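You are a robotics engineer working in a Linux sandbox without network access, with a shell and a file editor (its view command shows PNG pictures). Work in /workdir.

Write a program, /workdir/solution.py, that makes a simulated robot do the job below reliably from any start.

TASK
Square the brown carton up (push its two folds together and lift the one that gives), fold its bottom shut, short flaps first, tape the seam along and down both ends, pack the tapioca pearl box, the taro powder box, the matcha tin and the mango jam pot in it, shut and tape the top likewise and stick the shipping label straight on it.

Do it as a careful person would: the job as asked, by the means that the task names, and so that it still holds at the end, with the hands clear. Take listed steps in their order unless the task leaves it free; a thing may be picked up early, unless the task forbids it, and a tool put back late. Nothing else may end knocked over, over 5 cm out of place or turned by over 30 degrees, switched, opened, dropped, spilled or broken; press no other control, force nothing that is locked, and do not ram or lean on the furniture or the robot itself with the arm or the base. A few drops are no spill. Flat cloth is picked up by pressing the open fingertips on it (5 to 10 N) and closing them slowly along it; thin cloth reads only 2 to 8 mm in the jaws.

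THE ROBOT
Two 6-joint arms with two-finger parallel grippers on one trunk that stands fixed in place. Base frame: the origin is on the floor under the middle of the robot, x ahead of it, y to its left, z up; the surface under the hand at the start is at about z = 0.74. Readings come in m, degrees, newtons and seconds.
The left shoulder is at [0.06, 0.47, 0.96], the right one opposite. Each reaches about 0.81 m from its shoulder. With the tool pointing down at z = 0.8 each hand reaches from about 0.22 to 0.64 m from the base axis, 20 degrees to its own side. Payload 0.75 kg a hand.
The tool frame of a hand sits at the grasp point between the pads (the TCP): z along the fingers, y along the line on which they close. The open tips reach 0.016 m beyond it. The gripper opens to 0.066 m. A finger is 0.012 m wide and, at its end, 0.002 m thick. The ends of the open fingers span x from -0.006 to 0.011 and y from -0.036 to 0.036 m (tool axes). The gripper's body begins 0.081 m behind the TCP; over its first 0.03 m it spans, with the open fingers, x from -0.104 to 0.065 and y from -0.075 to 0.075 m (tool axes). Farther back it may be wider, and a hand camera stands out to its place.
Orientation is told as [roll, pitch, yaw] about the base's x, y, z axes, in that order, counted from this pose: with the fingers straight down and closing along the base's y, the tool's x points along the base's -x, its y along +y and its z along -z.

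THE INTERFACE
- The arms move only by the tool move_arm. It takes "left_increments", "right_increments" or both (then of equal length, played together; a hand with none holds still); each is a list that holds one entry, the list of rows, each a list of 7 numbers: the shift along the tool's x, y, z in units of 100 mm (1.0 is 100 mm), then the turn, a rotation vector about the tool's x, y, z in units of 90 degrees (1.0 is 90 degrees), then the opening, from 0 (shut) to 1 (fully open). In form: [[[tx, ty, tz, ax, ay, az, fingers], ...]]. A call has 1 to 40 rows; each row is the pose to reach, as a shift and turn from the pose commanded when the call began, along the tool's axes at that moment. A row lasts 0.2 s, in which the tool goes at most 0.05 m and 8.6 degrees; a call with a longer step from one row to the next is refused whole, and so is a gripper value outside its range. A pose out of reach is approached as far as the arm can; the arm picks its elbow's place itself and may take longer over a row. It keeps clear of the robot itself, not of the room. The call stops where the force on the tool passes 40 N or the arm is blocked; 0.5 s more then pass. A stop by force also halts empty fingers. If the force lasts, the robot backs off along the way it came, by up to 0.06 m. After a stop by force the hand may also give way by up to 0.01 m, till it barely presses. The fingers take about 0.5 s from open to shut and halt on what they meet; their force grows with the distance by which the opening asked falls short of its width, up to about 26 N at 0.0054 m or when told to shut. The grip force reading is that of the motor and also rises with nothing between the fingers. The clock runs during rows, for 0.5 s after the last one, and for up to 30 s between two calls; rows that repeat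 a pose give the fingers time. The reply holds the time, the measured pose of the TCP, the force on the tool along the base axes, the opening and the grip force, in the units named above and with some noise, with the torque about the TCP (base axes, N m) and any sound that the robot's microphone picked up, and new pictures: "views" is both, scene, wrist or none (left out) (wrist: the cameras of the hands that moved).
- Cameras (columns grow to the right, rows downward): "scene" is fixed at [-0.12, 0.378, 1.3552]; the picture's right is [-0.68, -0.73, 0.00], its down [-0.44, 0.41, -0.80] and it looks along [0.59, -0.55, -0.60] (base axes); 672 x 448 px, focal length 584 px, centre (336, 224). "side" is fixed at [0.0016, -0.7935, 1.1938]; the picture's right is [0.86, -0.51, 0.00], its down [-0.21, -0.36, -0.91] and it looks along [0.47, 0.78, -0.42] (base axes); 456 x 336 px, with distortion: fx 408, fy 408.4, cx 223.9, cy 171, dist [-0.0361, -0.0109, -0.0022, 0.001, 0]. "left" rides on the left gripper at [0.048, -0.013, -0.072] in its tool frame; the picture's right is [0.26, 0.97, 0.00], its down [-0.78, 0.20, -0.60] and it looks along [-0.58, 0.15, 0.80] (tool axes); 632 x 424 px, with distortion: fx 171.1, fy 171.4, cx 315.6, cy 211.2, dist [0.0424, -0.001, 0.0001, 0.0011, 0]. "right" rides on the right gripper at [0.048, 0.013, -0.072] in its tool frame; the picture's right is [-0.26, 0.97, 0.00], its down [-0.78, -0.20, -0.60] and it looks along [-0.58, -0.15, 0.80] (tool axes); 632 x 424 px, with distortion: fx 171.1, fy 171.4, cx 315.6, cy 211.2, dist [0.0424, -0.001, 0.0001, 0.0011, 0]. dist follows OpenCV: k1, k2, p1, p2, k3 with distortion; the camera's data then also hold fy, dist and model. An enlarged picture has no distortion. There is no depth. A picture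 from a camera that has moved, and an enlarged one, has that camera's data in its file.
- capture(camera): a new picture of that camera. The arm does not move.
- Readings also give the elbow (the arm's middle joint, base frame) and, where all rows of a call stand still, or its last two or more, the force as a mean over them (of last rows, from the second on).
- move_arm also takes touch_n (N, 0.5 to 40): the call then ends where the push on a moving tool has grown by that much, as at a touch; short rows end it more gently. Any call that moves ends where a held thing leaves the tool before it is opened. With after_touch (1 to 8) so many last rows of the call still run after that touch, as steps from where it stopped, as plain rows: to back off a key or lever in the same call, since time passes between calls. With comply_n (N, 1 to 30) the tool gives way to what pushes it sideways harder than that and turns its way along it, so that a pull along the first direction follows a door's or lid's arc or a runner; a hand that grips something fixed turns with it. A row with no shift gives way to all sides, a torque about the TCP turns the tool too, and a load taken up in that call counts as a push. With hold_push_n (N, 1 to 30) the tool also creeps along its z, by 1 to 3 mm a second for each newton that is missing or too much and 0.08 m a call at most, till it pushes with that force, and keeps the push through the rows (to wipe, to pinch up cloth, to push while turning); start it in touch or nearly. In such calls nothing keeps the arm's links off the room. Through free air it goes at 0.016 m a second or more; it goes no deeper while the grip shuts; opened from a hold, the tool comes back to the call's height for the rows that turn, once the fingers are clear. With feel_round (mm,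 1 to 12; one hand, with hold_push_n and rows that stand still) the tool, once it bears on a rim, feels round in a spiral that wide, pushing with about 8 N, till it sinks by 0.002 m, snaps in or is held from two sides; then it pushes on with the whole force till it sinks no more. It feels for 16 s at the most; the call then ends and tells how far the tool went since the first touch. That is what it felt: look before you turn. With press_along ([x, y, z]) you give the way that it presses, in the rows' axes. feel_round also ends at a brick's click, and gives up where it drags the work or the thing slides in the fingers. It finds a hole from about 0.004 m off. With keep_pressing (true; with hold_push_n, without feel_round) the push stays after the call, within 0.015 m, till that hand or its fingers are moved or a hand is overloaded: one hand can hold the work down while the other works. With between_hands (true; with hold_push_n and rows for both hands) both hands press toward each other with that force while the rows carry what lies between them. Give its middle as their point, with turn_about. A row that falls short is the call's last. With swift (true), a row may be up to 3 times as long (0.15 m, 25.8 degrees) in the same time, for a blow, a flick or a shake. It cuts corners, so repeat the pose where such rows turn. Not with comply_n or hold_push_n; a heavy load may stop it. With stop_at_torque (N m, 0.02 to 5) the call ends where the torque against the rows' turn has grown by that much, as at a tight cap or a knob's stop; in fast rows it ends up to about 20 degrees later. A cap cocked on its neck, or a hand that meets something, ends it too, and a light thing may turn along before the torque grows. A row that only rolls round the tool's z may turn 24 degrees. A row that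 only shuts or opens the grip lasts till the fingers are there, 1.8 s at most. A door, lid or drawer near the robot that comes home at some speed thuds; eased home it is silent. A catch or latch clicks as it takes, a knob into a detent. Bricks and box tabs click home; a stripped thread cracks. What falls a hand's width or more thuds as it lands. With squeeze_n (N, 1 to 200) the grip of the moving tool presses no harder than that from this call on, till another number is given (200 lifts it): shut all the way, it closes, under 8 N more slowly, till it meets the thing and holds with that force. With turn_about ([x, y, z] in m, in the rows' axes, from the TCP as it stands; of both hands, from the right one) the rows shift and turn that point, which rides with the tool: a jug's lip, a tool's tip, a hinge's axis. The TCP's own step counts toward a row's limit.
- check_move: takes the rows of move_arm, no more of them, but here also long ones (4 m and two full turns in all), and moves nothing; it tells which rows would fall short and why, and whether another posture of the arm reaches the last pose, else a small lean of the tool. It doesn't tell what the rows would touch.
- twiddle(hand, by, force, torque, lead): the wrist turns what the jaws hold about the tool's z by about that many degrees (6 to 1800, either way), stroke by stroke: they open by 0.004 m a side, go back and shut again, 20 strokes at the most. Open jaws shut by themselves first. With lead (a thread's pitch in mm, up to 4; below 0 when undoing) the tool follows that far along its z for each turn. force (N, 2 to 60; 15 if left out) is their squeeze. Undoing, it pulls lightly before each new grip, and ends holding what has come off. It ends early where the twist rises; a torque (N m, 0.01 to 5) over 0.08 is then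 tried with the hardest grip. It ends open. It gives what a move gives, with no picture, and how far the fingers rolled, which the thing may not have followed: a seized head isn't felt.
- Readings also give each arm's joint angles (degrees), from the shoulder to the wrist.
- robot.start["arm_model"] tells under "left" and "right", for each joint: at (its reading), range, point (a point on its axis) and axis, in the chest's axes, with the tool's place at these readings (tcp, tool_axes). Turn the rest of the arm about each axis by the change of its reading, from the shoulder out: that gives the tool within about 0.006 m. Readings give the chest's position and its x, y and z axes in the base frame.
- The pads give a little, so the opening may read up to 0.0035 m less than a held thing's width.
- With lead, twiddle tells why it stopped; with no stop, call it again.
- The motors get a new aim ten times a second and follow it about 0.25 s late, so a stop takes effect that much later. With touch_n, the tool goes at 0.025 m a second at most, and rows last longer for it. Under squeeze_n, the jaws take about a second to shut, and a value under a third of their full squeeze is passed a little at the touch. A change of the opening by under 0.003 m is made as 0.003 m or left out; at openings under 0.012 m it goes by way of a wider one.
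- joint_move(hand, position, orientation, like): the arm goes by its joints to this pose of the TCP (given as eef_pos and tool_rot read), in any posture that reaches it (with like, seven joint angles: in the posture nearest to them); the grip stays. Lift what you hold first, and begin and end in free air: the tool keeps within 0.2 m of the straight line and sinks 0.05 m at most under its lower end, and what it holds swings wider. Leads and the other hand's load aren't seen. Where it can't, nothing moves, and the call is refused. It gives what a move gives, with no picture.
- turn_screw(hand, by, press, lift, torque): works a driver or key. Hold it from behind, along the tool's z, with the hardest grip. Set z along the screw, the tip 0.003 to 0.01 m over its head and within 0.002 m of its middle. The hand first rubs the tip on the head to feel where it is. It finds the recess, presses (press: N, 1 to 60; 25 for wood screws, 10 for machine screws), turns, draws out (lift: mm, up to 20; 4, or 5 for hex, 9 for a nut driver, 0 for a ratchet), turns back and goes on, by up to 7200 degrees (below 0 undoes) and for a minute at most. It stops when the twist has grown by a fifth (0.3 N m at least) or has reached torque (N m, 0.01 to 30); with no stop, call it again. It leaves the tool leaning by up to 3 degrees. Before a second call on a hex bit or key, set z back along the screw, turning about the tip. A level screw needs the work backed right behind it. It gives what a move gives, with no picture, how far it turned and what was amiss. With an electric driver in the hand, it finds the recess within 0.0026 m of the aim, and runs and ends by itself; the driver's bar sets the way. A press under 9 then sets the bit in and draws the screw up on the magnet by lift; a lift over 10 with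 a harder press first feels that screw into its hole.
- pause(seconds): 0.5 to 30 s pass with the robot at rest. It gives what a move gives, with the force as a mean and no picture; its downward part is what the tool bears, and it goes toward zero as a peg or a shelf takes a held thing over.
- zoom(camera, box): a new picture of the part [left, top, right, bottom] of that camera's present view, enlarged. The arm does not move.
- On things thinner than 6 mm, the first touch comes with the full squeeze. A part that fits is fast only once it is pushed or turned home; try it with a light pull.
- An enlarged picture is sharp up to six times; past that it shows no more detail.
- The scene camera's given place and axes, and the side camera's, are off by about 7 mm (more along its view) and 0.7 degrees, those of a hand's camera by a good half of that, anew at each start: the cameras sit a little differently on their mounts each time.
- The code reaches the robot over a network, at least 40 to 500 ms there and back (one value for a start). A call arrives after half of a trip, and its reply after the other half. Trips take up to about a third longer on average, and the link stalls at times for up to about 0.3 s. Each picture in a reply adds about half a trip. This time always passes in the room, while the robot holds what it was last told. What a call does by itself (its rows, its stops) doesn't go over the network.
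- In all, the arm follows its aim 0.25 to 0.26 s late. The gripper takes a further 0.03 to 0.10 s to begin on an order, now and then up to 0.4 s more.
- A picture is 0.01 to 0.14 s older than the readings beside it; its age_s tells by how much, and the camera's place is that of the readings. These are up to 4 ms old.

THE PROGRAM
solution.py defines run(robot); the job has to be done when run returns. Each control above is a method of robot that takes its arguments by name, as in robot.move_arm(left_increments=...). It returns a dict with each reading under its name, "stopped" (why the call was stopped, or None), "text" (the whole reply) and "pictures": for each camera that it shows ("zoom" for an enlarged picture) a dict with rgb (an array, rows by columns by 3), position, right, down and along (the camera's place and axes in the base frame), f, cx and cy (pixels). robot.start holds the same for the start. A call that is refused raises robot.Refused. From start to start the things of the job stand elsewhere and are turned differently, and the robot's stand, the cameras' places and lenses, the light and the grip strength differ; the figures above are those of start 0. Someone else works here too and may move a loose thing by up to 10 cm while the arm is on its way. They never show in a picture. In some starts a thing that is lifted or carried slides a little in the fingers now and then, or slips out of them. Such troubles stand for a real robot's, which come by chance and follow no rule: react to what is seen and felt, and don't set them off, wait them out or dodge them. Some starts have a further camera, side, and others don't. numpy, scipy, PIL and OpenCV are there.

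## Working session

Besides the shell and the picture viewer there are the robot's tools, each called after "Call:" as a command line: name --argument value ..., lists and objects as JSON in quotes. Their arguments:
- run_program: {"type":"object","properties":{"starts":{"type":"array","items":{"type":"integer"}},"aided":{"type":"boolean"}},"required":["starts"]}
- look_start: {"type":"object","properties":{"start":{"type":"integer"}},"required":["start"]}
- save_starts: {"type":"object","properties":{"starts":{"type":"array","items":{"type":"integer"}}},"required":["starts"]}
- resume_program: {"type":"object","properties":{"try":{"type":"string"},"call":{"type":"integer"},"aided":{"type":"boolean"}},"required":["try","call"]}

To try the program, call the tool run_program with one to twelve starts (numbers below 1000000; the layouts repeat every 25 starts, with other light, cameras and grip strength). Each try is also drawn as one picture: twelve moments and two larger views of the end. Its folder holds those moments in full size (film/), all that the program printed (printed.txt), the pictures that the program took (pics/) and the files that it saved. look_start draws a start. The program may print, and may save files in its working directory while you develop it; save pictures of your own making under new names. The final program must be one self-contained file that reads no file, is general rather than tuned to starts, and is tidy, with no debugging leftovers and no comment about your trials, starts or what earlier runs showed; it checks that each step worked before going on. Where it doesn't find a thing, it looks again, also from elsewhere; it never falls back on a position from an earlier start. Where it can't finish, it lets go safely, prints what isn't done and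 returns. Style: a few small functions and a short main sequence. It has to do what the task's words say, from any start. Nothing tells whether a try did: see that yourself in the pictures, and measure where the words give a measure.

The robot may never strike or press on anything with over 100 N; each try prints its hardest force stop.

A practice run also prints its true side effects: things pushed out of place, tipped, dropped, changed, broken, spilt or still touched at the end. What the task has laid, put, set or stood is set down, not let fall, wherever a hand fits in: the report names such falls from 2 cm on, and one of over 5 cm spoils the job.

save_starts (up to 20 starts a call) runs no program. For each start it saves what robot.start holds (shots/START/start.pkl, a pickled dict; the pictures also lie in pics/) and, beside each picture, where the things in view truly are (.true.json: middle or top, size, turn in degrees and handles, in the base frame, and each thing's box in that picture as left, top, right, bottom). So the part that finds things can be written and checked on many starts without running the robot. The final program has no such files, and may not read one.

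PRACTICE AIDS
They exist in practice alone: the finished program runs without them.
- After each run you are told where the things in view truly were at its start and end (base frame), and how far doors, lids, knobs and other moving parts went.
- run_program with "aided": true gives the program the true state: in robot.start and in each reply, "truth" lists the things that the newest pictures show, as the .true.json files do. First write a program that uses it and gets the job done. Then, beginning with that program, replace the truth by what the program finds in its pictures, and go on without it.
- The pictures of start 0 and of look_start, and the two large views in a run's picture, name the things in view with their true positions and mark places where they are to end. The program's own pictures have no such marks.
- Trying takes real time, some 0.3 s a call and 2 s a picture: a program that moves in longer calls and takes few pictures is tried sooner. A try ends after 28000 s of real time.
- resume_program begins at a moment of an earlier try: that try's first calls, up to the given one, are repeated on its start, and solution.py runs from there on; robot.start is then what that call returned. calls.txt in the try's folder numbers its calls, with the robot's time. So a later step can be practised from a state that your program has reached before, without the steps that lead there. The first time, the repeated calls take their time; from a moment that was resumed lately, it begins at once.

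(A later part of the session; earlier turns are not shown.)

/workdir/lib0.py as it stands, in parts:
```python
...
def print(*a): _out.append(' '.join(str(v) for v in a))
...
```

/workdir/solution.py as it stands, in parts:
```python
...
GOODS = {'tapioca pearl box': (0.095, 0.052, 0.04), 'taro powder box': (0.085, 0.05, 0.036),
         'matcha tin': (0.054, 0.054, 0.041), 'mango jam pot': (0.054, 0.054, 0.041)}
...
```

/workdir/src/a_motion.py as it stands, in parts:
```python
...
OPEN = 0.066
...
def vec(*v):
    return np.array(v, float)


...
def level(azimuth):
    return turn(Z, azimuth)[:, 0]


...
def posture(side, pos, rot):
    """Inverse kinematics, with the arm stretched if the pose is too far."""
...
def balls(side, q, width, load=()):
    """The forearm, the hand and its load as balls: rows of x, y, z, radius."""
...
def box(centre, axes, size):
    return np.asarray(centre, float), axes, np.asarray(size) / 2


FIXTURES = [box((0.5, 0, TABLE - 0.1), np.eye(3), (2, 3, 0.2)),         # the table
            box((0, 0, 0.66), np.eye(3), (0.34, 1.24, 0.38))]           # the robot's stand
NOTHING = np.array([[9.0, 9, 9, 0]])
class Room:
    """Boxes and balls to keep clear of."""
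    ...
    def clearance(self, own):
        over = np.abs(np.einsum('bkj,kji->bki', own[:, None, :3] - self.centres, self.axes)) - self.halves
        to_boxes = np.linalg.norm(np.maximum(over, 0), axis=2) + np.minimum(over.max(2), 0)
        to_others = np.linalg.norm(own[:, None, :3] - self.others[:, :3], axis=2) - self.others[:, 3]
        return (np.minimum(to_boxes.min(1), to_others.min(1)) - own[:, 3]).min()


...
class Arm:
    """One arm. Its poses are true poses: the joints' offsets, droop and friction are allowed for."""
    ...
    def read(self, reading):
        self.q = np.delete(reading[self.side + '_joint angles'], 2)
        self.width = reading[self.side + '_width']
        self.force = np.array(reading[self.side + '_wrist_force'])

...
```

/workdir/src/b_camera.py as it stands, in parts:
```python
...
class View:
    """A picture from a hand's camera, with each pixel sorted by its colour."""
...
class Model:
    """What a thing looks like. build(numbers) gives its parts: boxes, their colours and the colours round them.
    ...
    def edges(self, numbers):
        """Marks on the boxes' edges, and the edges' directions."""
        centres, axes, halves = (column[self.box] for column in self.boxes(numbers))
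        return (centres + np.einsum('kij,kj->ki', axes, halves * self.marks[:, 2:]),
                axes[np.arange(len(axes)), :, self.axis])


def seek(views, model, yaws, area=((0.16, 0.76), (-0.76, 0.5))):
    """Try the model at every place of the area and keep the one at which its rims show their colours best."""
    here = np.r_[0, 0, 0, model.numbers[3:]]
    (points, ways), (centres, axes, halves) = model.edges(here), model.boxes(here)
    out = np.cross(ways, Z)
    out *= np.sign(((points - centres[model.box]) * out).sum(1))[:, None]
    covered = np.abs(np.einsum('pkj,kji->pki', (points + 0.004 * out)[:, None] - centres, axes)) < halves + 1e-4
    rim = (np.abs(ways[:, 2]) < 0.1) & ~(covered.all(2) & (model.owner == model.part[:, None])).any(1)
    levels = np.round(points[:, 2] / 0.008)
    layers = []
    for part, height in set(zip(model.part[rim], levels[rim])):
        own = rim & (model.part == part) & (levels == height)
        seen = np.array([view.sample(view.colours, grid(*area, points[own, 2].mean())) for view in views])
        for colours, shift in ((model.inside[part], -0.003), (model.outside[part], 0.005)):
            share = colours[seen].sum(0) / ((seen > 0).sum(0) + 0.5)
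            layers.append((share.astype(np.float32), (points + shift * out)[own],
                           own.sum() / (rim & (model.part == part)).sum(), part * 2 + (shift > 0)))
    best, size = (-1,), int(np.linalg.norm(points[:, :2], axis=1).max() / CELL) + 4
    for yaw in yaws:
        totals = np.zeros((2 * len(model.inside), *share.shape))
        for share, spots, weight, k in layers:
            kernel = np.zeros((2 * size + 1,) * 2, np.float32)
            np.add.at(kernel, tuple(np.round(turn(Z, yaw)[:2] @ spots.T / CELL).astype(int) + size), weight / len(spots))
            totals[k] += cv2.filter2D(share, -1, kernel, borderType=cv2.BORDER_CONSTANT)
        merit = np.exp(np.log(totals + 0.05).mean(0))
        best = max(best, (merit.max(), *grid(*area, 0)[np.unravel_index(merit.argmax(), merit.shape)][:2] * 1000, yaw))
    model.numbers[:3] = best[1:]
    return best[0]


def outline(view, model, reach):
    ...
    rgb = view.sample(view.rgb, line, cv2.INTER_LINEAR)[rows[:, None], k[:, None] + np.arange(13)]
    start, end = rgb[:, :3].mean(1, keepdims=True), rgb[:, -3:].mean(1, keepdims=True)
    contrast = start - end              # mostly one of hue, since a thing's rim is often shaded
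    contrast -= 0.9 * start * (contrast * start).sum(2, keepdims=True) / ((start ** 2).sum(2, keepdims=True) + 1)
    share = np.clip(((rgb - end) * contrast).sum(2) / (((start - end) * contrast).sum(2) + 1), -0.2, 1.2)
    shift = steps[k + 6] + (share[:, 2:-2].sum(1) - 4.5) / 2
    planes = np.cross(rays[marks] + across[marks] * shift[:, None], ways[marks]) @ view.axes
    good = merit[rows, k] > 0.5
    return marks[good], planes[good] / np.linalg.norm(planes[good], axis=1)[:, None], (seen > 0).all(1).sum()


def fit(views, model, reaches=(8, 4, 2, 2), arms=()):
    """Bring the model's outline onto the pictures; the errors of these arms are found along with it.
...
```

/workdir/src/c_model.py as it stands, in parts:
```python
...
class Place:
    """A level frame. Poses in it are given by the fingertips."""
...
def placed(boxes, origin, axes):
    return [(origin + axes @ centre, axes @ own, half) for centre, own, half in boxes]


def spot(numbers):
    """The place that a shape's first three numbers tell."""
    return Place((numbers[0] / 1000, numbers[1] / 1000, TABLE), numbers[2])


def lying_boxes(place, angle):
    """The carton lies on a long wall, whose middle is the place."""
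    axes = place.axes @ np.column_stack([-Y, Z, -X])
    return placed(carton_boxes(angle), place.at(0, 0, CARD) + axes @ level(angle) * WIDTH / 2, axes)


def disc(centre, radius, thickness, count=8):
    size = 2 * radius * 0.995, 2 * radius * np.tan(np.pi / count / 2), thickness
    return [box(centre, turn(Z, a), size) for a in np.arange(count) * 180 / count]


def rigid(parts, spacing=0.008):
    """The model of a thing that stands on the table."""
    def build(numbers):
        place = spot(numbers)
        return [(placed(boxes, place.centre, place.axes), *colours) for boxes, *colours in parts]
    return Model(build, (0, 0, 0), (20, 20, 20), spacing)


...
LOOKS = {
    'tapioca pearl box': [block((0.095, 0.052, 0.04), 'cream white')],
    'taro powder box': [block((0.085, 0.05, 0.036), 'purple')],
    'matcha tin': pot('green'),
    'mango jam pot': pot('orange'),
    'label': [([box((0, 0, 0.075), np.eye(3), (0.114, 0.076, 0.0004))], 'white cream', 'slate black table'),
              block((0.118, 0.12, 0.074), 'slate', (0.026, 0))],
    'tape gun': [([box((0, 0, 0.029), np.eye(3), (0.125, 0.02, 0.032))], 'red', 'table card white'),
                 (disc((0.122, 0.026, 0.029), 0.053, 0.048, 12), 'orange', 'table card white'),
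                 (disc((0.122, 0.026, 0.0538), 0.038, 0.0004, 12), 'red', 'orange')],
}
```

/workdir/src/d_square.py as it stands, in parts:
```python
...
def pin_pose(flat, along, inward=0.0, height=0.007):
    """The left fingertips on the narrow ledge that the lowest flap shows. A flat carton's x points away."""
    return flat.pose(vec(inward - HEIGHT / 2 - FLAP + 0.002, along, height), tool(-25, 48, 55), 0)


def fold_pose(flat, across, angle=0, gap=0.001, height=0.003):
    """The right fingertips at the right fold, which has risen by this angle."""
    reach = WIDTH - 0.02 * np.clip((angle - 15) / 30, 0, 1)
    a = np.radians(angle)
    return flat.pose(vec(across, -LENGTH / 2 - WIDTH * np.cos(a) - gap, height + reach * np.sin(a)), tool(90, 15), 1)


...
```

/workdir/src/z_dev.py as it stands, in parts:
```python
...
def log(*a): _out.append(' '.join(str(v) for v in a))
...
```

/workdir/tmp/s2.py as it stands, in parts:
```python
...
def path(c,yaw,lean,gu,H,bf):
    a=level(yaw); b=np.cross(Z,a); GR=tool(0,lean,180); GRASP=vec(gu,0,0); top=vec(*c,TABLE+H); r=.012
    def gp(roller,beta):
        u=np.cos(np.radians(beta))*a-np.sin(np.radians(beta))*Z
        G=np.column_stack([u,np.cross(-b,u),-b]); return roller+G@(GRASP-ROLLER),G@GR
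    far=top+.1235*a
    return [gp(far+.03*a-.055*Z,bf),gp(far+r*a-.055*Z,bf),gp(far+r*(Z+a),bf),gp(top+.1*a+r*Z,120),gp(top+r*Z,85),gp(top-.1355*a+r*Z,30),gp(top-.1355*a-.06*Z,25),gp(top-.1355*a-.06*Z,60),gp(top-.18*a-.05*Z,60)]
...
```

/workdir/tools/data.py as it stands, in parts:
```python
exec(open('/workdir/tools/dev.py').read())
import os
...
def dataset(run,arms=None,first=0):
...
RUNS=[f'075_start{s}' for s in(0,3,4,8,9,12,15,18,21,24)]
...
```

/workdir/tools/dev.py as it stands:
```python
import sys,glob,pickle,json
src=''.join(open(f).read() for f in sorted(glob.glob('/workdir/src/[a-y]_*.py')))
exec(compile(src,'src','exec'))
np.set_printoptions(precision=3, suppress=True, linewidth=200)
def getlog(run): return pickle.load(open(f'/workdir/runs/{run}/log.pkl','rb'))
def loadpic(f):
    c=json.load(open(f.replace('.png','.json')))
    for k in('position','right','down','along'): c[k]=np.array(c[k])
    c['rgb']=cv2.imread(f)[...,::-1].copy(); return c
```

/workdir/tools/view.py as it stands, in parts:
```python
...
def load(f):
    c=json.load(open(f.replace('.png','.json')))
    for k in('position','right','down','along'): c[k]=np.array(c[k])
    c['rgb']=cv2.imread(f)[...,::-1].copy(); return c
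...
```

```bash
cd /workdir && python3 - <<'E'
s=open('src/b_camera.py').read()
s=s.replace("share = colours[seen].sum(0) / ((seen > 0).sum(0) + 0.5)","share = (colours[seen] & (seen > 0)).sum(0) / ((seen > 0).sum(0) + 0.5)")
s=s.replace("(seen > 0).all(1).sum()\n","(good | (seen > 0).all(1)).sum()\n")
open('src/b_camera.py','w').write(s)
s=open('src/c_model.py').read()
s=s.replace("box((0, 0, 0.029), np.eye(3), (0.125, 0.02, 0.032))","box((0.0025, 0.0015, 0.029), np.eye(3), (0.127, 0.0195, 0.0325))").replace("disc((0.122, 0.026, 0.029), 0.053, 0.048, 12)","disc((0.127, 0.028, 0.029), 0.0528, 0.053, 12)").replace("disc((0.122, 0.026, 0.0538), 0.038,","disc((0.127, 0.028, 0.055), 0.0377,")
open('src/c_model.py','w').write(s)
E
cat > tmp/v11.py <<'E'
exec(open('/workdir/tools/data.py').read())
for run in('059_start9','066_start9'):
    for e in getlog(run):
        t=[t for t in e['reply'].get('truth') or [] if 'gun' in t['name']]
        if t and t[0]['tilt']==0: print(run,e['n'],t[0]['centre'],t[0]['handles'],t[0]['yaw'],t[0]['size']); break
for run in RUNS:
    arms,V,T=dataset(run); t=T['brown carton']
    m=Model(lambda n:[(lying_boxes(spot(n),2),'card','table')],(0,0,0),(50,50,20)); s=seek(V,m,range(-45,61,3)); x0=vec(t['centre'][0]*1e3,t['centre'][1]*1e3,t['yaw']+90); d=m.numbers-x0
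    fit(V,m,(24,12,6,3,2,2),list(arms.values()))
    l=rigid(LOOKS['label']); s2=seek(V,l,range(-60,61,6)); fit(V,l)
    print(run[4:],'%.2f'%s,d,(m.numbers-x0).round(1),m.shares.round(2),m.doubt.round(1),'| %.2f %.2f'%(s2,l.share))
E
python3 tmp/v11.py
```

```text
059_start9 8 [0.414, -0.516, 0.769] [[0.325, -0.549, 0.769]] 10.0 [0.307, 0.125, 0.058]
066_start9 8 [0.414, -0.516, 0.769] [[0.325, -0.549, 0.769]] 10.0 [0.307, 0.125, 0.058]
start0 0.56 [ -1. -11.   3.] [-4.   2.9  0.6] [0.98 0.99 0.98 0.91 0.99 0.97 0.87 0.96 0.99 0.99 0.99 0.97] [3.7 2.9 0.4] | 0.56 0.72
start3 0.57 [-16.  -3.   0.] [1.1 5.6 0.7] [0.99 0.99 0.99 0.94 0.97 0.99 0.97 0.87 0.99 0.99 0.99 0.99] [3.7 3.1 0.4] | 0.62 0.73
start4 0.58 [-2.  3.  0.] [3.1 0.8 0.2] [0.96 0.99 0.97 0.92 0.96 0.97 0.94 0.87 0.99 0.99 0.99 0.96] [3.7 2.8 0.4] | 0.60 0.68
start8 0.53 [ 6. 10. -2.] [-2.1 -0.9 -0.1] [0.88 0.99 0.89 0.9  0.98 0.97 0.89 0.84 0.94 0.99 0.95 0.95] [3.9 3.5 0.4] | 0.59 0.72
start9 0.57 [ 6. -7.  0.] [2.3 4.3 0.4] [0.99 0.99 0.99 0.94 0.99 0.99 0.99 0.85 0.99 0.99 0.99 0.91] [3.7 2.8 0.4] | 0.64 0.76
start12 0.56 [-8.  5. -3.] [ 2.2 -5.5 -0.6] [0.97 0.99 0.9  0.95 0.98 0.99 0.99 0.85 0.98 0.99 0.95 0.92] [3.8 3.1 0.4] | 0.66 0.81
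start15 0.56 [-6. -3.  1.] [ 2.6 -0.1 -0.3] [0.99 0.99 0.9  0.95 0.99 0.93 0.95 0.91 0.95 0.99 0.94 0.97] [3.8 3.  0.4] | 0.60 0.74
start18 0.56 [-3.  5.  2.] [-2.2 -2.4 -0.7] [0.98 0.91 0.86 0.9  0.9  0.86 0.92 0.65 0.87 0.93 0.9  0.99] [3.8 3.3 0.4] | 0.59 0.73
start21 0.56 [-8. -5. -3.] [ 1.9 -3.9 -0.3] [0.98 0.99 0.96 0.95 0.99 0.94 0.99 0.77 0.99 0.99 0.98 0.91] [3.6 3.1 0.4] | 0.64 0.76
start24 0.54 [-12.   9.   3.] [-5.8 -0.7 -0.4] [0.84 0.99 0.89 0.96 0.98 0.95 0.94 0.85 0.99 0.99 0.96 0.86] [3.8 3.  0.4] | 0.64 0.81
```

```bash
cd /workdir && python3 - <<'E'
s=open('src/c_model.py').read()
s=s.replace("box((0.0025, 0.0015, 0.029)","box((0, 0, 0.029)").replace("(0.127, 0.028, ","(0.1245, 0.0265, ")
open('src/c_model.py','w').write(s)
E
cat > tmp/v12.py <<'E'
exec(open('/workdir/tools/data.py').read())
Ls=pickle.load(open('tmp/layouts.pkl','rb')); W={}
for s in range(25):
    L=Ls[s]; t=L['brown carton']; x0=vec(t['centre'][0]*1e3,t['centre'][1]*1e3,t['yaw']+90); G=[]
    for sh in (s,s+25):
        if sh>=40: continue
        st=pickle.load(open(f'shots/{sh}/start.pkl','rb')); a=Arm('right',st); v=View(a,st['pictures']['right'])
        m=Model(lambda n:[(lying_boxes(spot(n),2),'card','table')],x0,(.1,.1,.02)); fit([v],m,(24,12,6,3,2),[a])
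        g=rigid(LOOKS['tape gun']); k=seek([v],g,range(-60,91,5),((.15,.7),(-.8,-.3))); fit([v],g); G.append((g.share*k,g.numbers,m.share))
    sc,g,ms=max(G,key=lambda g:g[0])
    if os.path.exists(f'runs/075_start{s}'):
        T={t['name']:t for e in getlog(f'075_start{s}') for t in e['reply'].get('truth') or []}; t=T['red tape gun']; g2=np.r_[(vec(*t['handles'][0])+.0054*level(t['yaw']))[:2]*1e3,t['yaw']]; note=(g-g2).round(),T['leaflet']['centre'],T['leaflet']['yaw']; g=g2
    else: note=''
    f=spot(x0); lab=L['shipping label']
    W[s]={'flat':x0,'tape gun':g,'label':vec(lab['centre'][0]*1e3,lab['centre'][1]*1e3,lab['yaw']+90),**{k:vec(L[k]['centre'][0]*1e3,L[k]['centre'][1]*1e3,L[k]['yaw']) for k in GOODS}}
    print(s,x0,'gun',g.round(),'rel',(f.axes.T@(spot(g).centre-f.centre)*1e3)[:2].round(),round(g[2]-x0[2]),'%.2f'%sc,*note)
pickle.dump(W,open('tmp/world.pkl','wb'))
E
python3 tmp/v12.py
```

```text
0 [ 405. -149.    3.] gun [ 396. -590.   12.] rel [ -32. -440.] 9 0.03 [-81. -25.  15.] [0.753, -0.176, 0.873] -88.0
1 [ 435. -125.   28.] gun [ 437. -553.   24.] rel [-199. -378.] -4 0.20
2 [ 365. -142.   20.] gun [ 361. -566.    2.] rel [-149. -397.] -18 0.34
3 [ 440. -105.    0.] gun [ 380. -548.   10.] rel [ -60. -443.] 10 0.40 [-1.  0. -0.] [0.819, -0.24, 0.873] -90.0
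4 [ 390. -155.    0.] gun [ 330. -598.   10.] rel [ -60. -443.] 10 0.41 [ 0. -1.  0.] [0.769, -0.29, 0.873] -90.0
5 [414. -86.  13.] gun [ 369. -545.   26.] rel [-147. -437.] 13 0.30
6 [424. -96.   0.] gun [ 313. -544.   36.] rel [-111. -448.] 36 0.03
7 [ 391. -183.   19.] gun [ 336. -661.   23.] rel [-207. -434.] 4 0.36Traceback (most recent call last):
  File "/workdir/tmp/v12.py", line 12, in <module>
    T={t['name']:t for e in getlog(f'075_start{s}') for t in e['reply'].get('truth') or []}; t=T['red tape gun']; g2=np.r_[(vec(*t['handles'][0])+.0054*level(t['yaw']))[:2]*1e3,t['yaw']]; note=(g-g2).round(),T['leaflet']['centre'],T['leaflet']['yaw']; g=g2
                                                                                                                                                                                                                ~^^^^^^^^^^^
KeyError: 'leaflet'
```

```bash
cd /workdir && cat > tmp/v12.py <<'E'
exec(open('/workdir/tools/data.py').read())
Ls=pickle.load(open('tmp/layouts.pkl','rb')); W={}
for s in range(25):
    L=Ls[s]; t=L['brown carton']; x0=vec(t['centre'][0]*1e3,t['centre'][1]*1e3,t['yaw']+90); V=[]; board=None
    for sh in (s,s+25):
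        if sh>=40: continue
        st=pickle.load(open(f'shots/{sh}/start.pkl','rb'))
        for c,pic in st['pictures'].items():
            for t in json.load(open(f'shots/{sh}/pics/000_{c}.true.json')):
                if t['name']=='leaflet': board=t
            if c=='left': continue
            a=Arm('right',st); v=View(a,pic)
            m=Model(lambda n:[(lying_boxes(spot(n),2),'card','table')],x0,(.1,.1,.02))
            if c=='right': fit([v],m,(24,12,6,3,2),[a])
            V.append(v)
    g=rigid(LOOKS['tape gun']); k=seek(V,g,range(-60,91,5),((.15,.7),(-.8,-.3))); fit(V,g); sc=k; g=g.numbers; note=''
    if os.path.exists(f'runs/075_start{s}'):
        T={t['name']:t for e in getlog(f'075_start{s}') for t in e['reply'].get('truth') or []}; t=T['red tape gun']; g2=np.r_[(vec(*t['handles'][0])+.0054*level(t['yaw']))[:2]*1e3,t['yaw']]; note=(g-g2).round(); g=g2; board=T.get('leaflet',board)
    f=spot(x0); lab=L['shipping label']
    W[s]={'flat':x0,'tape gun':g,'label':vec(lab['centre'][0]*1e3,lab['centre'][1]*1e3,lab['yaw']+90),**{k:vec(L[k]['centre'][0]*1e3,L[k]['centre'][1]*1e3,L[k]['yaw']) for k in GOODS},'board':board}
    print(s,x0,'gun',g.round(),'%.2f'%sc,note,board and (board['centre'][:2],board['yaw']))
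pickle.dump(W,open('tmp/world.pkl','wb'))
E
python3 tmp/v12.py
```

```text
Traceback (most recent call last):
  File "/workdir/tmp/v12.py", line 10, in <module>
    if t['name']=='leaflet': board=t
       ~^^^^^^^^
TypeError: string indices must be integers, not 'str'
```

```bash
cd /workdir && head -c 300 shots/0/pics/000_scene.true.json; echo; sed -i "s/for t in json.load(open(f'shots\/{sh}\/pics\/000_{c}.true.json')):/for t in [x for v in json.load(open(f'shots\/{sh}\/pics\/000_{c}.true.json')).values() if isinstance(v,list) for x in v if isinstance(x,dict)]:/" tmp/v12.py && python3 tmp/v12.py
```

```text
{"time_s": 0.0, "things": [{"name": "brown carton", "centre": [0.405, -0.149, 0.742], "size": [0.24, 0.101, 0.004], "yaw": -87.0, "tilt": 0, "foot_top_z": [0.74, 0.743], "box": [288, 258, 410, 316]}, {"name": "tapioca pearl box", "centre": [0.348, 0.185, 0.76], "size": [0.095, 0.052, 0.04], "yaw": 1
0 [ 405. -149.    3.] gun [ 396. -590.   12.] 0.51 [-3.  0. -2.] ([0.753, -0.176], -88.0)
1 [ 435. -125.   28.] gun [ 436. -552.   23.] 0.49  None
2 [ 365. -142.   20.] gun [ 362. -566.    2.] 0.51  None
3 [ 440. -105.    0.] gun [ 380. -548.   10.] 0.52 [-2. -0.  1.] ([0.819, -0.24], -90.0)
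4 [ 390. -155.    0.] gun [ 330. -598.   10.] 0.54 [-1.  1. -0.] ([0.769, -0.29], -90.0)
5 [414. -86.  13.] gun [ 368. -546.   27.] 0.54  None
6 [424. -96.   0.] gun [ 395. -506.   13.] 0.56  None
7 [ 391. -183.   19.] gun [ 337. -661.   24.] 0.55  None
8 [ 518. -234.   -4.] gun [ 341. -653.   11.] 0.55 [2. 0. 0.] None
9 [ 390. -105.    0.] gun [ 330. -548.   10.] 0.54 [-1.  1. -1.] ([0.769, -0.24], -90.0)
10 [ 466. -115.    0.] gun [ 418. -539.   18.] 0.52  None
11 [ 351. -109.    9.] gun [ 332. -571.   -5.] 0.56  None
12 [ 440. -205.    0.] gun [ 380. -648.   10.] 0.55 [-2.  4. -2.] None
13 [467. -66.  11.] gun [ 333. -510.  -12.] 0.58  None
14 [340. -72.  11.] gun [ 368. -495.   33.] 0.55  None
15 [ 430. -181.   17.] gun [ 470. -621.   34.] 0.53 [ 2.  3. -1.] None
16 [ 440. -105.    0.] gun [ 389. -540.   10.] 0.46  None
17 [ 505. -151.    3.] gun [ 403. -565.   18.] 0.47  None
18 [ 483. -193.   25.] gun [ 456. -588.   15.] 0.37 [-32. -46.  44.] None
19 [ 440. -105.    0.] gun [ 380. -546.    4.] 0.51  None
20 [ 423. -142.   30.] gun [ 339. -554.    3.] 0.49  None
21 [440. -55.   0.] gun [ 380. -498.   10.] 0.50 [-0.  4. -2.] ([0.819, -0.19], -90.0)
22 [ 396. -146.   -6.] gun [ 356. -557.   11.] 0.47  None
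23 [ 417. -135.   13.] gun [ 340. -509.    0.] 0.50  None
24 [ 440. -205.    0.] gun [ 380. -648.   10.] 0.50 [-2.  3. -1.] None
```

```bash
cd /workdir && python3 - <<'E'
import pickle,glob,numpy as np,re
# smallest elbow angles ever reached, and the shortfall texts
m=[]
for f in sorted(glob.glob('runs/*/log.pkl')):
    try: L=pickle.load(open(f,'rb'))
    except Exception: continue
    for e in L:
        r=e['reply']
        for s in('left','right'):
            if s+'_joint angles' in r: m.append((r[s+'_joint angles'][3],f[5:8],e.get('n'),s,'short' in r['text']))
m.sort(); seen=set()
for x in m[:400]:
    if (x[1],x[3]) not in seen: seen.add((x[1],x[3])); print(x,end=' ')
st=pickle.load(open('shots/9/start.pkl','rb')); print([j['range'] for j in st['arm_model']['left']['joints']] if 'joints' in st['arm_model']['left'] else st['arm_model']['left'])
E
cat exp/e35.py; cat exp/e6.py | head -30; cat exp/e29.py exp/e30.py | cut -c1-220
```

```text
(16.4, '044', 141, 'right', False) (16.7, '048', 193, 'left', False) (21.7, '050', 143, 'right', False) (21.7, '051', 143, 'right', False) (21.7, '052', 143, 'right', False) (21.7, '053', 143, 'right', False) (27.0, '051', 156, 'left', False) (27.6, '039', 116, 'left', False) (28.1, '038', 105, 'left', False) (28.1, '040', 103, 'left', False) (28.1, '041', 103, 'left', False) (30.0, '045', 137, 'right', False) (30.0, '046', 137, 'right', False) (30.0, '047', 137, 'right', False) (30.0, '048', 137, 'right', False) (30.0, '049', 137, 'right', False) (30.0, '054', 137, 'right', False) (31.5, '066', 343, 'left', False) (31.5, '067', 343, 'left', False) (31.5, '068', 343, 'left', False) (31.5, '069', 343, 'left', False) (34.1, '068', 403, 'right', False) (34.1, '069', 403, 'right', False) (35.1, '067', 403, 'right', False) (35.5, '006',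 30, 'left', False) (37.0, '066', 401, 'right', False) (37.1, '055', 69, 'left', False) (37.1, '056', 69, 'left', False) (37.1, '057', 69, 'left', False) (37.1, '058', 69, 'left', False) (37.1, '059', 69, 'left', False) (37.1, '060', 69, 'left', False) (37.1, '061', 69, 'left', False) (37.1, '062', 69, 'left', False) (37.1, '063', 69, 'left', False) (37.1, '064', 69, 'left', False) (37.1, '065', 69, 'left', False) (39.6, '075', 10, 'left', False) (40.6, '029', 77, 'left', False) (41.0, '036', 91, 'left', False) (41.0, '037', 91, 'left', False) (41.4, '056', 137, 'right', False) (41.4, '057', 137, 'right', False) (41.4, '058', 137, 'right', False) (41.4, '059', 137, 'right', False) (41.4, '060', 137, 'right', False) (41.4, '061', 137, 'right', False) (41.4, '062', 137, 'right', False) (41.4, '063', 137, 'right', False) (41.4, '064', 137, 'right', False) (41.4, '065', 137, 'right', False) (41.9, '073', 39, 'left', False) (41.9, '075', 33, 'right', False) (42.5, '036', 71, 'right', False) (42.5, '037', 71, 'right', False) (42.5, '038', 71, 'right', False) (42.5, '039', 71, 'right', False) (42.5, '040', 71, 'right', False) (42.5, '041', 71, 'right', False) {'at': [40.01, 4.9, 0.0, 86.89, -0.05, 89.13, 39.78], 'range': [[-175.0, 175.0], [-104.0, 70.0], [0.0, 0.0], [2.0, 178.0], [-175.0, 175.0], [-105.0, 126.0], [-175.0, 175.0]], 'point': [[0.06, 0.47, -0.048], [0.06, 0.47, 0.0], [0.06, 0.47, 0.0], [0.1251, 0.4154, 0.2938], [0.2782, 0.2869, 0.2876], [0.3548, 0.2226, 0.2844], [0.3535, 0.2238, 0.1797]], 'axis': [[0.0, 0.0, -1.0], [0.6429, 0.766, 0.0], [0.0, 0.0, 0.0], [0.6429, 0.766, 0.0], [-0.7656, 0.6426, 0.0313], [0.6429, 0.766, 0.0009], [0.0118, -0.011, 0.9999]], 'slides': [False, False, False, False, False, False, False], 'tcp': [0.3525, 0.2248, 0.0847], 'tool_axes': [[-0.9999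, 0.0032, 0.011], [0.0033, 0.9999, 0.011], [-0.011, 0.011, -0.9999]]}
def DEV(rig,tag): snap(rig); angles(tag); show(rig,tag,rig.left,rig.right)
def main(rig):
    resume(rig,'018_start9',7); L,R=rig.left,rig.right
    for a in(L,R): a.load=[]; a.weight=(0,0*Z); a.point=TIP*Z; a.restart()
    goods(rig); flat=true_flat(rig); log(flat.centre,flat.yaw)
    rig.things['gun']=gun_boxes(Place((.328,-.55,.769),10)); rig.things['carton']=[box(flat.at(0,-.085,.007),flat.axes,(.273,.41,.014))]
    open_sleeve(rig,flat,0,-.03); flat=true_flat(rig); angles('open'); a=TRUTH['right wall']['now']; log(a,flat.centre,flat.yaw)
    up=vec(0,-WIDTH*np.cos(np.radians(a)),WIDTH*np.sin(np.radians(a))+CARD*1.5); log(TRUTH['back wall']['centre'],flat.at(*up))
    rig.things['carton']=[box(flat.at(*(up/2)),flat.axes,(.273,.24-up[1],up[2]))]
    rig.travel(L,vec(.3,.15,1.1),tool(-60,20))
    a=np.degrees(np.arcsin(np.sin(np.radians(a))+.022/WIDTH)); up=vec(0,-WIDTH*np.cos(np.radians(a)),WIDTH*np.sin(np.radians(a))+CARD*1.5)
    slant=level(a)*(WIDTH+CARD)/2
    stand_up(rig,flat,up+vec(-.1365,.06,0),.273,Place(WORK.at(*(vec(.06,0,0)-slant))+.04*X,WORK.yaw-90)); snap(rig); angles('up'); show(rig,'',R)
    c,u=standing(); rim=Place(c+.1865*Z,wrap(heading(u),180)); log(rim.centre,rim.yaw); a=TRUTH['right wall']['now']
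    rig.things['carton']=[box(rim.at(0,0,-.05),rim.axes,(.32,.16,.273))]
    overbend(rig,rim,a); snap(rig); angles('square'); rig.call('pause',seconds=10); snap(rig); angles('10s')
    show(rig,'free',L,R); L.sent=(L.sent[0]+vec(.004,0,.006),L.sent[1]); L.lost=True; rig.travel(L,vec(.35,.1,1.05),tool(-50,20)); show(rig,'anchored',L)
def carton():
    c=vec(*TRUTH['brown carton']['centre']); c[2]=TABLE
    u=level(TRUTH['brown carton']['yaw']); return c,u,np.cross(Z,u)
tip=lambda p,Rm:p-Rm[:,2]*TIP
def main(rig):
    usecal(rig,9); L,R=rig.left,rig.right
    c,u,v=carton()
    RR=tool(0,0); m=c-.085*Y
    rig.swing(R,tip(m+.08*Z,RR),RR); rig.go(R,tip(m+.013*Z,RR),step=.012)
    R.push=-4*Z; rig.go(R,tip(m+.008*Z,RR)); show(rig,'press',R)
    rig.go(R,tip(m+.008*Z+.08*X+.015*Y,RR),step=.01); show(rig,'drag',R); snap(rig); angles()
    R.push=0*Z; rig.go(R,tip(m+.1*Z+.08*X+.015*Y,RR)); snap(rig); angles()
    c,u,v=carton()
    RR=tool(20,47,90); lo=RR[:,1]*(-np.sign(RR[2,1]))*.034
    e=c+.09*u-.1365*v
    rig.swing(R,tip(e-.015*v+.1*Z,RR)-lo,RR)
    RL=tool(-90,35); h=c-.105*u
    rig.swing(L,tip(h+.1*Z,RL),RL); rig.go(L,tip(h+.012*Z,RL),step=.012); L.push=-12*Z; rig.go(L,tip(h+.009*Z,RL)); show(rig,'hold',L)
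    rig.go(R,tip(e-.015*v+.006*Z,RR)-lo,step=.01); show(rig,'pre',R)
    w=level(20)
    for d in(0,.01,.02,.04,.06,.08,.1):
        rig.go(R,tip(e+d*w+.006*Z,RR)-lo,step=.005); show(rig,f'in{d}',R); snap(rig,'right' if d in(.01,.04) else 'scene'); angles()
    rig.go(R,tip(e-.02*w+.008*Z,RR)-lo,step=.01); snap(rig); angles()
def main(rig):
    resume(rig,'059_start9',196); L,R=rig.left,rig.right
    rim=truerim(rig,HINGE+CARD); rig.things['carton']=[box(rim.at(0,0,-.095),rim.axes,(.247,.177,.19))]
    rig.things['gun']=[box((.417,-.517,.769),turn(Z,10),(.307,.125,.058))]
    place=tip_over(rig,rim); snap(rig); angles('tipped'); c,C=cartonpose(); log(place.centre,c,C)
    lying=Place((*c[:2],TABLE),wrap(heading(C[:,1])-90,180))
    rig.things['carton']=[box(lying.at(-.0415,0,.1235),lying.axes,(.19,.177,.247))]
    rig.move({a:[(a.aim[0]+.1*Z+.03*s*Y,None,None)] for a,s in((L,1),(R,-1))})
    rig.travel(L,vec(.3,.15,1.1),tool(-60,20))
    P=Place((.36,-.23,TABLE),-20)
    stand_up(rig,lying,vec(-.129,0,.2452),.1825,Place(P.at(.1217,0,0),P.yaw)); snap(rig); angles('up'); show(rig,'',R)
    rig.go(R,grip=.6); rig.go(R,R.aim[0]+.07*Z); snap(rig); angles('free'); log(TRUTH['inside'])
def trueplace(name): t=TRUTH[name]; return Place((*t['centre'][:2],TABLE),t['yaw'])
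def main(rig):
    resume(rig,'063_start9',230); L,R=rig.left,rig.right
    rim=truerim(rig,.1035); P=Place(rim.centre-.1035*Z,rim.yaw); log(P.centre,P.yaw)
    for n in GOODS: rig.things[n]=solid(n,trueplace(n))
    for name,(end,side) in zip(GOODS,((1,1),(-1,1),(1,-1),(-1,-1))):
        snap(rig); place=trueplace(name); e,g=best_grip(rig,R,name,place,[PACKING]); log(name,'direct',e,g)
        if e<.3:
            spots=[]
            for a in(-.08,-.04,0):
                for yaw in(0,-30,30):
                    s=Place(P.at(a,.2,0),P.yaw+yaw); spots.append((best_grip(rig,R,name,s,[PACKING])[0],s))
            pass
            arm,g,s=plan_carry(rig,name,place,spots); log(arm.side,g,s.centre,s.yaw)
            if arm is L: rig.travel(R,vec(.35,-.3,1.08),tool(30,10))
            pick(rig,arm,name,place,g); show(rig,'picked',arm); put(rig,arm,*hold(name,s,*g)); rig.things[name]=solid(name,s)
            if arm is L: rig.travel(L,vec(.3,.2,1.0),tool(-60,20))
            snap(rig); place=trueplace(name); log('at',place.centre,place.yaw); e,g=best_grip(rig,R,name,place,[PACKING])
        pick(rig,R,name,place,g); show(rig,'picked',R)
        stow(rig,name,P,end,side); snap(rig,'right'); t=TRUTH[name]; log('in',P.axes.T@(vec(*t['centre'])-P.centre),t['yaw'],t['tilt']); angles()
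    rig.travel(R,P.at(0,0,.3),tool(30,0)); snap(rig,'right')
    for name in GOODS: t=TRUTH[name]; log('in',P.axes.T@(vec(*t['centre'])-P.centre),t['yaw'],t['tilt'])
    rim=truerim(rig,.1035); shove(rig,Place(rim.at(0,0,-.02),rim.yaw),Place(WORK.at(0,0,.0835),WORK.yaw)); w=Place(WORK.at(0,0,.0835),WORK.yaw); clamp(rig,w,42); clamp(rig,w,42,gap=.03)
    rim=truerim(rig,.1035); log(rim.centre,rim.yaw); angles()
```

```bash
cd /workdir && cat > tmp/p1.py <<'E'
exec(open('/workdir/tools/dev.py').read())
W=pickle.load(open('tmp/world.pkl','rb'))
def world(s):
    w=W[s]; return {k:placed([b for p in LOOKS[k] for b in p[0]],spot(w[k]).centre,spot(w[k]).axes) for k in LOOKS}
def ez(side,poses,boxes):
    Q=[posture(side,*p[:2]) for p in poses]; m=min(map(margin,Q))
    room=Room(FIXTURES[1:]+boxes,NOTHING); return m,min(room.clearance(balls(side,q,OPEN*p[2])) for q,p in zip(Q,poses))
def hull(flat,angle):
    m=Model(lambda n:[(lying_boxes(flat,angle),'','')],[0],[1],.02); P=m.edges([0])[0]; return np.c_[P,0*P[:,0]]
for s in range(25):
    T=world(s); fixed=T['label']+T['tape gun']; G=sum((T[k] for k in GOODS),[]); f=spot(W[s]['flat'])
    line=f'{s:2d} {W[s]["flat"]} pin '
    for a in(-.06,-.02,.02,.06,.1):
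        P=[pin_pose(f,a,0.004),pin_pose(f,a,height=.07)]; m,c=ez('left',P,fixed); _,c2=ez('left',P,G); line+=f'{m:3.0f}/{min(c*1e3,99):3.0f}/{min(c2*1e3,99):3.0f} '
    P=[fold_pose(f,-.03,gap=.012),fold_pose(f,-.03,gap=.012,height=.1)]+[fold_pose(f,-.03,a) for a in(30,60,90,110)]; m,c=ez('right',P,fixed); line+=f'fold {m:3.0f}/{c*1e3:3.0f} '
    H=hull(f,110); line+='open %3.0f %3.0f'%(Room(fixed,NOTHING).clearance(H)*1e3,Room(G,NOTHING).clearance(H)*1e3)
    print(line)
E
python3 tmp/p1.py
```

```text
 0 [ 405. -149.    3.] pin -15/-32/-32  -4/-35/-35   8/-35/-35  15/-35/-35  21/-36/-36 fold  32/ 31 open  83  45
 1 [ 435. -125.   28.] pin -14/  6/  6 -14/ -5/ -5 -15/-17/-17 -15/-31/-31   0/-35/-35 fold  21/-16 open  70  58
 2 [ 365. -142.   20.] pin -14/-47/-47 -15/-57/-57 -15/-69/-69  -2/-82/-82   8/-95/-95 fold  38/  0 open  90   5
 3 [ 440. -105.    0.] pin   1/ -2/ -2  10/ -2/ -2  17/ -2/ -2  22/ -2/ -2  27/ -2/ -2 fold  31/ 16 open  34  36
 4 [ 390. -155.    0.] pin -15/-47/-47  -0/-45/-45  10/-45/-45  17/-45/-45  22/-45/-45 fold  28/ 16 open  34  11
 5 [414. -86.  13.] pin -15/-21/-21   1/-28/-28  11/-35/-35  17/-35/-35  23/-41/-41 fold  37/  0 open  52  30
 6 [424. -96.   0.] pin   4/-18/-18  13/-18/-18  19/-18/-18  24/-18/-18  28/-18/-18 fold  29/  6 open  60  36
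 7 [ 391. -183.   19.] pin -14/-31/-31 -14/-37/-37 -15/-47/-47 -15/-57/-57  -2/-69/-69 fold  35/  2 open  72  19
 8 [ 518. -234.   -4.] pin -14/ 24/ 24 -15/ 25/ 25 -15/ 26/ 26  -4/ 48/ 48   7/ 54/ 54 fold  36/ -2 open  88  33
 9 [ 390. -105.    0.] pin   3/-45/-45  12/-45/-45  18/-45/-45  23/-45/-45  28/-45/-45 fold  25/ 16 open  34  28
10 [ 466. -115.    0.] pin  -5/  6/  6   7/  6/  6  15/  6/  6  20/  6/  6  25/  6/  6 fold  34/ -9 open  89  11
11 [ 351. -109.    9.] pin -15/-75/-75   1/-81/-81  11/-87/-87  17/-93/-93  23/-95/-95 fold  29/ 36 open  88  -7
12 [ 440. -205.    0.] pin -14/-11/-11 -15/ -7/ -7  -8/ -2/ -2   6/ -2/ -2  14/ -2/ -2 fold  36/ 16 open  34  28
13 [467. -66.  11.] pin  -8/  8/  8   6/  5/  5  14/  2/  2  20/  1/  1  25/  1/  1 fold  32/ 18 open -12  30
14 [340. -72.  11.] pin  -3/-82/-82   8/-90/-90  15/-95/-95  21/-95/-95  26/-95/-95 fold  29/-16 open  47   1
15 [ 430. -181.   17.] pin -14/-12/-12 -14/-18/-18 -15/-25/-25 -15/-33/-33   2/-35/-35 fold  32/-16 open  20  56
16 [ 440. -105.    0.] pin   1/ -2/ -2  10/ -2/ -2  17/ -2/ -2  22/ -2/ -2  27/ -2/ -2 fold  31/ 12 open  34  15
17 [ 505. -151.    3.] pin -15/ 21/ 21 -15/ 20/ 20   2/ 29/ 29  11/ 27/ 27  17/ 26/ 26 fold  34/-16 open  56  44
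18 [ 483. -193.   25.] pin -14/ 21/ 21 -14/ 16/ 16 -14/ 12/ 12 -15/  6/  6 -15/ -4/ -4 fold  15/-16 open  15  31
19 [ 440. -105.    0.] pin   1/ -2/ -2  10/ -2/ -2  17/ -2/ -2  22/ -2/ -2  27/ -2/ -2 fold  31/ 26 open  34   3
20 [ 423. -142.   30.] pin -14/ -2/ -2 -14/-14/-14 -14/-25/-25 -15/-30/-30 -15/-38/-38 fold  22/ 11 open 136  98
21 [440. -55.   0.] pin  12/ -2/ -2  18/ -2/ -2  24/ -2/ -2  28/ -2/ -2  29/ -2/ -2 fold  29/ 16 open  34  20
22 [ 396. -146.   -6.] pin  -1/-42/-42   9/-38/-38  16/-35/-35  21/-33/-33  26/-30/-30 fold  23/ 27 open   3  14
23 [ 417. -135.   13.] pin -15/-22/-22 -15/-27/-27  -2/-34/-34   9/-35/-35  16/-38/-38 fold  37/-15 open  76  40
24 [ 440. -205.    0.] pin -14/-11/-11 -15/ -7/ -7  -8/ -2/ -2   6/ -2/ -2  14/ -2/ -2 fold  36/ 16 open  34  16
```

```bash
cd /workdir && for e in 3 4 5 7; do echo "== e$e"; grep -v '^def carton\|^    c=vec\|^    u=level\|^tip=' exp/e$e.py | cut -c1-210; done; for r in 008 009 010 011 012 013 014 015 016 017 019 020 021; do echo $r $(cat runs/${r}_*/out.txt 2>/dev/null | grep -o 'rw=[0-9.]*' | tr '\n' ' ' | cut -c1-120); done
```

```text
== e3
def main(rig):
    usecal(rig,9); L,R=rig.left,rig.right
    lf=c+.12*Y; hinge=c-.12*Y; rf=hinge-.172*Y
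    RL=tool(-90,14); RR=tool(90,5)
    tip=lambda p,Rm:p-Rm[:,2]*TIP
    rig.swing(L,tip(lf+.025*Y+.1*Z,RL),RL); rig.swing(R,tip(rf-.025*Y+.1*Z,RR),RR)
    rig.move({L:[(tip(lf+.02*Y+.001*Z,RL),None,1)],R:[(tip(rf-.02*Y+.003*Z,RR),None,1)]},step=.012); show(rig,'down',L,R)
    rig.move({L:[(tip(lf+.005*Y+.001*Z,RL),None,1)],R:[(tip(rf-.004*Y+.003*Z,RR),None,1)]},step=.004); show(rig,'in',L,R)
    snap(rig)
    for f in(7,14,21):
        L.push=-f*Y; R.push=f*Y
        rig.move({L:[(None,None,1)]*2,R:[(None,None,1)]*2})
    p0=L.aim[0]
    for h in(.01,.02,.04,.06,.09,.12,.15):
        rig.go(L,p0+h*Z-Y*(.41-np.sqrt(.41**2-h*h)),step=.005); show(rig,f'lift{h}',L,R); angles()
        if TRUTH['left wall']['now']>5: break
    snap(rig)
== e4
def main(rig):
    usecal(rig,9); L,R=rig.left,rig.right
    lf=c+.12*Y; hinge=c-.12*Y; rf=hinge-.172*Y
    RR=tool(20,10,90)
    rig.swing(R,rf+vec(-.16,0,.1),tool(0,10)); rig.go(R,rf+vec(-.16,0,.03))
    p=zoomat(rig,'right',rf+vec(-.06,0,.01),53)
    rig.go(R,rf+vec(-.10,-.04,.1),tool(70,10)); rig.go(R,rf+vec(-.10,-.04,.025))
    p=zoomat(rig,'right',rf+vec(-.06,0,.01),53)
    rig.go(R,rf+vec(-.05,-.03,.1),tool(90,15)); rig.go(R,rf+vec(-.05,-.03,.025))
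    p=zoomat(rig,'right',rf+vec(-.05,0,.01),53)
    rig.go(R,rf+vec(-.05,-.03,.15))
    rig.swing(L,lf+vec(-.05,.02,.1),tool(-80,15)); rig.go(L,lf+vec(-.05,.02,.025))
    p=zoomat(rig,'left',lf+vec(-.05,0,.005),53)
== e5
def main(rig):
    usecal(rig,9); L,R=rig.left,rig.right
    lf=c+.12*Y; hinge=c-.12*Y; rf=hinge-.172*Y
    RL=tool(-90,30,90); RR=tool(90,3)
    lo=RL[:,1]*(-np.sign(RL[2,1]))*.033
    tip=lambda p,Rm:p-Rm[:,2]*TIP
    rig.swing(L,tip(lf+.02*Y+.08*Z,RL)-lo,RL); rig.swing(R,tip(rf-.025*Y+.1*Z,RR),RR)
    rig.move({L:[(tip(lf+.015*Y+.002*Z,RL)-lo,None,1)],R:[(tip(rf-.02*Y+.003*Z,RR),None,1)]},step=.012); show(rig,'down',L,R)
    L.push=-4*Z
    rig.move({L:[(tip(lf+.001*Y+.001*Z,RL)-lo,None,1)],R:[(tip(rf-.004*Y+.003*Z,RR),None,1)]},step=.004); show(rig,'in',L,R)
    zoomat(rig,'left',lf,60)
    for f in(7,14,20):
        L.push=-f*Y-5*Z; R.push=f*Y
        rig.move({L:[(None,None,1)]*2,R:[(None,None,1)]*2}); show(rig,f'f{f}',L,R); snap(rig); angles()
    p0=R.aim[0]
    for h in(.005,.01,.02,.03,.04,.06):
        rig.go(R,p0+h*Z+Y*(.17-np.sqrt(.17**2-h*h)),step=.004); show(rig,f'lift{h}',L,R); angles()
    snap(rig)
== e7
def chk(rig,arm,poses):
    pos,rot=arm.sent
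    rows=[[*(rot.T @ (p - pos) * 10).tolist(), *(rotvec(rot.T @ r) * 2 / np.pi).tolist(), 1.0] for p,r in poses]
    return rig.robot.check_move(**{arm.side+'_increments':[rows]})['text']
import re
def main(rig):
    L,R=rig.left,rig.right
    rig.swing(L,vec(.3,.4,1.0),tool(0,0))
    for name,RR in(('cam near',tool(0,0)),('rail near',tool(0,0,90)),('mount near',tool(0,0,180))):
      rig.swing(R,vec(.35,-.25,.95),RR)
      for y in(-.7,-.6,-.47,-.35,-.2,0):
        o=[]
        for z in(.76,.80,.84,.88):
            t=chk(rig,R,[(vec(.36,y,.95),RR),(vec(.36,y,z),RR)]+[(vec(x,y,z),RR) for x in np.arange(.35,0,-.01)])
            m=re.search(r'rows? (\d+)',t)
            o.append((f"{.35-(int(m.group(1))-3)*.01:.2f}"+('B' if 'body' in t else 'S' if 'itself' in t else '?')) if m else 'free')
        log(name,y,o)
      log(t)
008 rw=2 rw=2 rw=2 rw=2 rw=2 rw=2 rw=2 rw=2 rw=2 rw=2 rw=2 rw=2 rw=2 rw=2
009 rw=2 rw=2 rw=2 rw=2 rw=2 rw=2 rw=2
010
011 rw=2 rw=2 rw=2 rw=2 rw=2 rw=2 rw=2
012 rw=2 rw=2 rw=2 rw=2 rw=2 rw=2 rw=2 rw=2 rw=2
013 rw=2 rw=2
014 rw=2 rw=2 rw=2 rw=2 rw=2 rw=2 rw=2 rw=2 rw=2
015
016 rw=2 rw=2 rw=2 rw=2 rw=2 rw=2 rw=2 rw=2 rw=2
017 rw=2 rw=2 rw=2 rw=2 rw=2 rw=2 rw=2 rw=2 rw=2 rw=2
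019 rw=2.0 rw=2.0 rw=2.0 rw=2.0 rw=2.0 rw=2.0 rw=2.0 rw=2.0
020 rw=2.0 rw=2.0 rw=5.0 rw=2.0 rw=2.0 rw=2.0 rw=2.0 rw=2.0
021 rw=2.0 rw=2.1 rw=2.1 rw=2.1 rw=2.0 rw=2.0 rw=2.0 rw=2.0 rw=2.0 rw=2.0 rw=2.0 rw=2.0 rw=2.0
```

```bash
cd /workdir && cat > tmp/p2.py <<'E'
exec(open('/workdir/tmp/p1.py').read().split("for s in range(25)")[0])
import itertools
def pts(angle):
    H=hull(Place((0,0,0),0),angle); return H[::3,:3]
FL=pts(2); FL=FL[(abs(FL[:,0])>.13)|(FL[:,1]>.115)|(FL[:,1]<-.285)]; OP=pts(110); OP=OP[(OP[:,1]>.11)&(OP[:,2]<.1)]
at=lambda f,P:np.c_[f.centre+P@f.axes.T,0*P[:,0]]
def mid(n): return spot(n).at(0,-.085,0)
for s in range(25):
    T=world(s); n0=W[s]['flat']; fixed=T['label'][1:]+T['tape gun'][:13]; room=Room(fixed+FIXTURES[1:],NOTHING); G=sum((T[k] for k in GOODS),[])
    c0=room.clearance(at(spot(n0),FL)); C=[]
    for x,y,yaw in itertools.product(range(420,521,10),range(-220,-39,10),range(-15,26,5)):
        n=vec(x,y,yaw); C.append((np.abs(at(spot(n),FL[::8])-at(spot(n0),FL[::8])).max(),n))
    C.sort(key=lambda c:c[0]); out=None
    for d,n in [(0,n0)]+C:
        f=spot(n)
        if room.clearance(at(f,FL))<min(.008,c0) or room.clearance(at(f,OP))<.008: continue
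        if min(room.clearance(at(spot(n0+(n-n0)*t),FL)) for t in(.25,.5,.75))<min(.004,c0): continue
        pins=[a for a in(0,.02,.04,.06) if (lambda m,c:m>8 and c>.003)(*ez('left',[pin_pose(f,a,0.004)],fixed))]
        if not pins: continue
        folds=[a for a in(-.03,-.06,-.09,0) if (lambda m,c:m>10 and c>.004)(*ez('right',[fold_pose(f,a,gap=.012),fold_pose(f,a,110)],fixed))]
        if folds: out=d,n,pins,folds; break
    if out:
        d,n,pins,folds=out; hit=[k[:4] for k in GOODS if min(Room(T[k],NOTHING).clearance(at(spot(n0+(n-n0)*t),FL)) for t in(.25,.5,.75,1))<.008 or Room(T[k],NOTHING).clearance(at(spot(n),OP))<.01]
        print(s,n0,'c0 %.0f'%(c0*1e3),'->',n,'%.0f'%(d*1e3),pins,folds,hit)
    else: print(s,n0,'NONE')
E
time python3 tmp/p2.py
```

```text
0 [ 405. -149.    3.] c0 53 -> [ 460. -180.    0.] 61 [0.06] [-0.06, -0.09] []
1 [ 435. -125.   28.] c0 23 -> [ 470. -100.   10.] 75 [0.02] [-0.09] []
2 [ 365. -142.   20.] c0 33 -> [ 420. -160.  -15.] 128 [0.06] [-0.03, -0.06, 0] []
3 [ 440. -105.    0.] c0 54 -> [ 460. -120.    0.] 20 [0, 0.02, 0.04, 0.06] [-0.06, -0.09] []
4 [ 390. -155.    0.] c0 54 -> [ 420. -170.  -15.] 62 [0.06] [-0.03, -0.06, 0] []
5 [414. -86.  13.] c0 39 -> [470. -60.  10.] 62 [0, 0.02] [0] []
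6 [424. -96.   0.] c0 15 -> [ 460. -100.    0.] 36 [0, 0.02, 0.04, 0.06] [-0.09] []
7 [ 391. -183.   19.] c0 57 -> [ 460. -190.    0.] 109 [0.06] [-0.09] []
8 [ 518. -234.   -4.] c0 30 -> [ 490. -200.   -5.] 37 [0.06] [-0.06, -0.09] ['matc']
9 [ 390. -105.    0.] c0 54 -> [ 420. -120.  -15.] 62 [0.06] [-0.03, -0.06, 0] []
10 [ 466. -115.    0.] c0 21 -> [ 466. -115.    0.] 0 [0, 0.02, 0.04, 0.06] [-0.06, -0.09] []
11 [ 351. -109.    9.] c0 32 -> [ 420. -170.  -15.] 120 [0.06] [-0.03, -0.06, 0] []
12 [ 440. -205.    0.] c0 54 -> [ 460. -190.    0.] 20 [0.06] [-0.03, -0.06, -0.09] []
13 [467. -66.  11.] c0 13 -> [ 470. -100.   10.] 37 [0.02] [0] []
14 [340. -72.  11.] NONE
15 [ 430. -181.   17.] c0 28 -> [ 460. -180.    0.] 66 [0.06] [-0.03, -0.06, -0.09] []
16 [ 440. -105.    0.] c0 46 -> [ 460. -120.    0.] 20 [0, 0.02, 0.04, 0.06] [-0.06, -0.09] []
17 [ 505. -151.    3.] c0 8 -> [ 500. -130.    0.] 28 [0.02, 0.04, 0.06] [-0.09] []
18 [ 483. -193.   25.] c0 2 -> [ 520. -170.    0.] 90 [0.06] [-0.09] []
19 [ 440. -105.    0.] c0 65 -> [ 460. -120.    0.] 20 [0, 0.02, 0.04, 0.06] [-0.03, -0.06, -0.09] ['tapi']
20 [ 423. -142.   30.] c0 16 -> [490. -80.  20.] 91 [0.06] [-0.03, -0.06, -0.09, 0] []
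21 [440. -55.   0.] c0 54 -> [460. -70.   0.] 20 [0, 0.02, 0.04, 0.06] [-0.06, -0.09] []
22 [ 396. -146.   -6.] NONE
23 [ 417. -135.   13.] c0 7 -> [470. -80.  10.] 63 [0, 0.02] [0] ['tapi']
24 [ 440. -205.    0.] c0 54 -> [ 460. -190.    0.] 20 [0.06] [-0.03, -0.06, -0.09] ['tapi']
real	0m13.478s
user	0m13.569s
sys	0m0.074s
```

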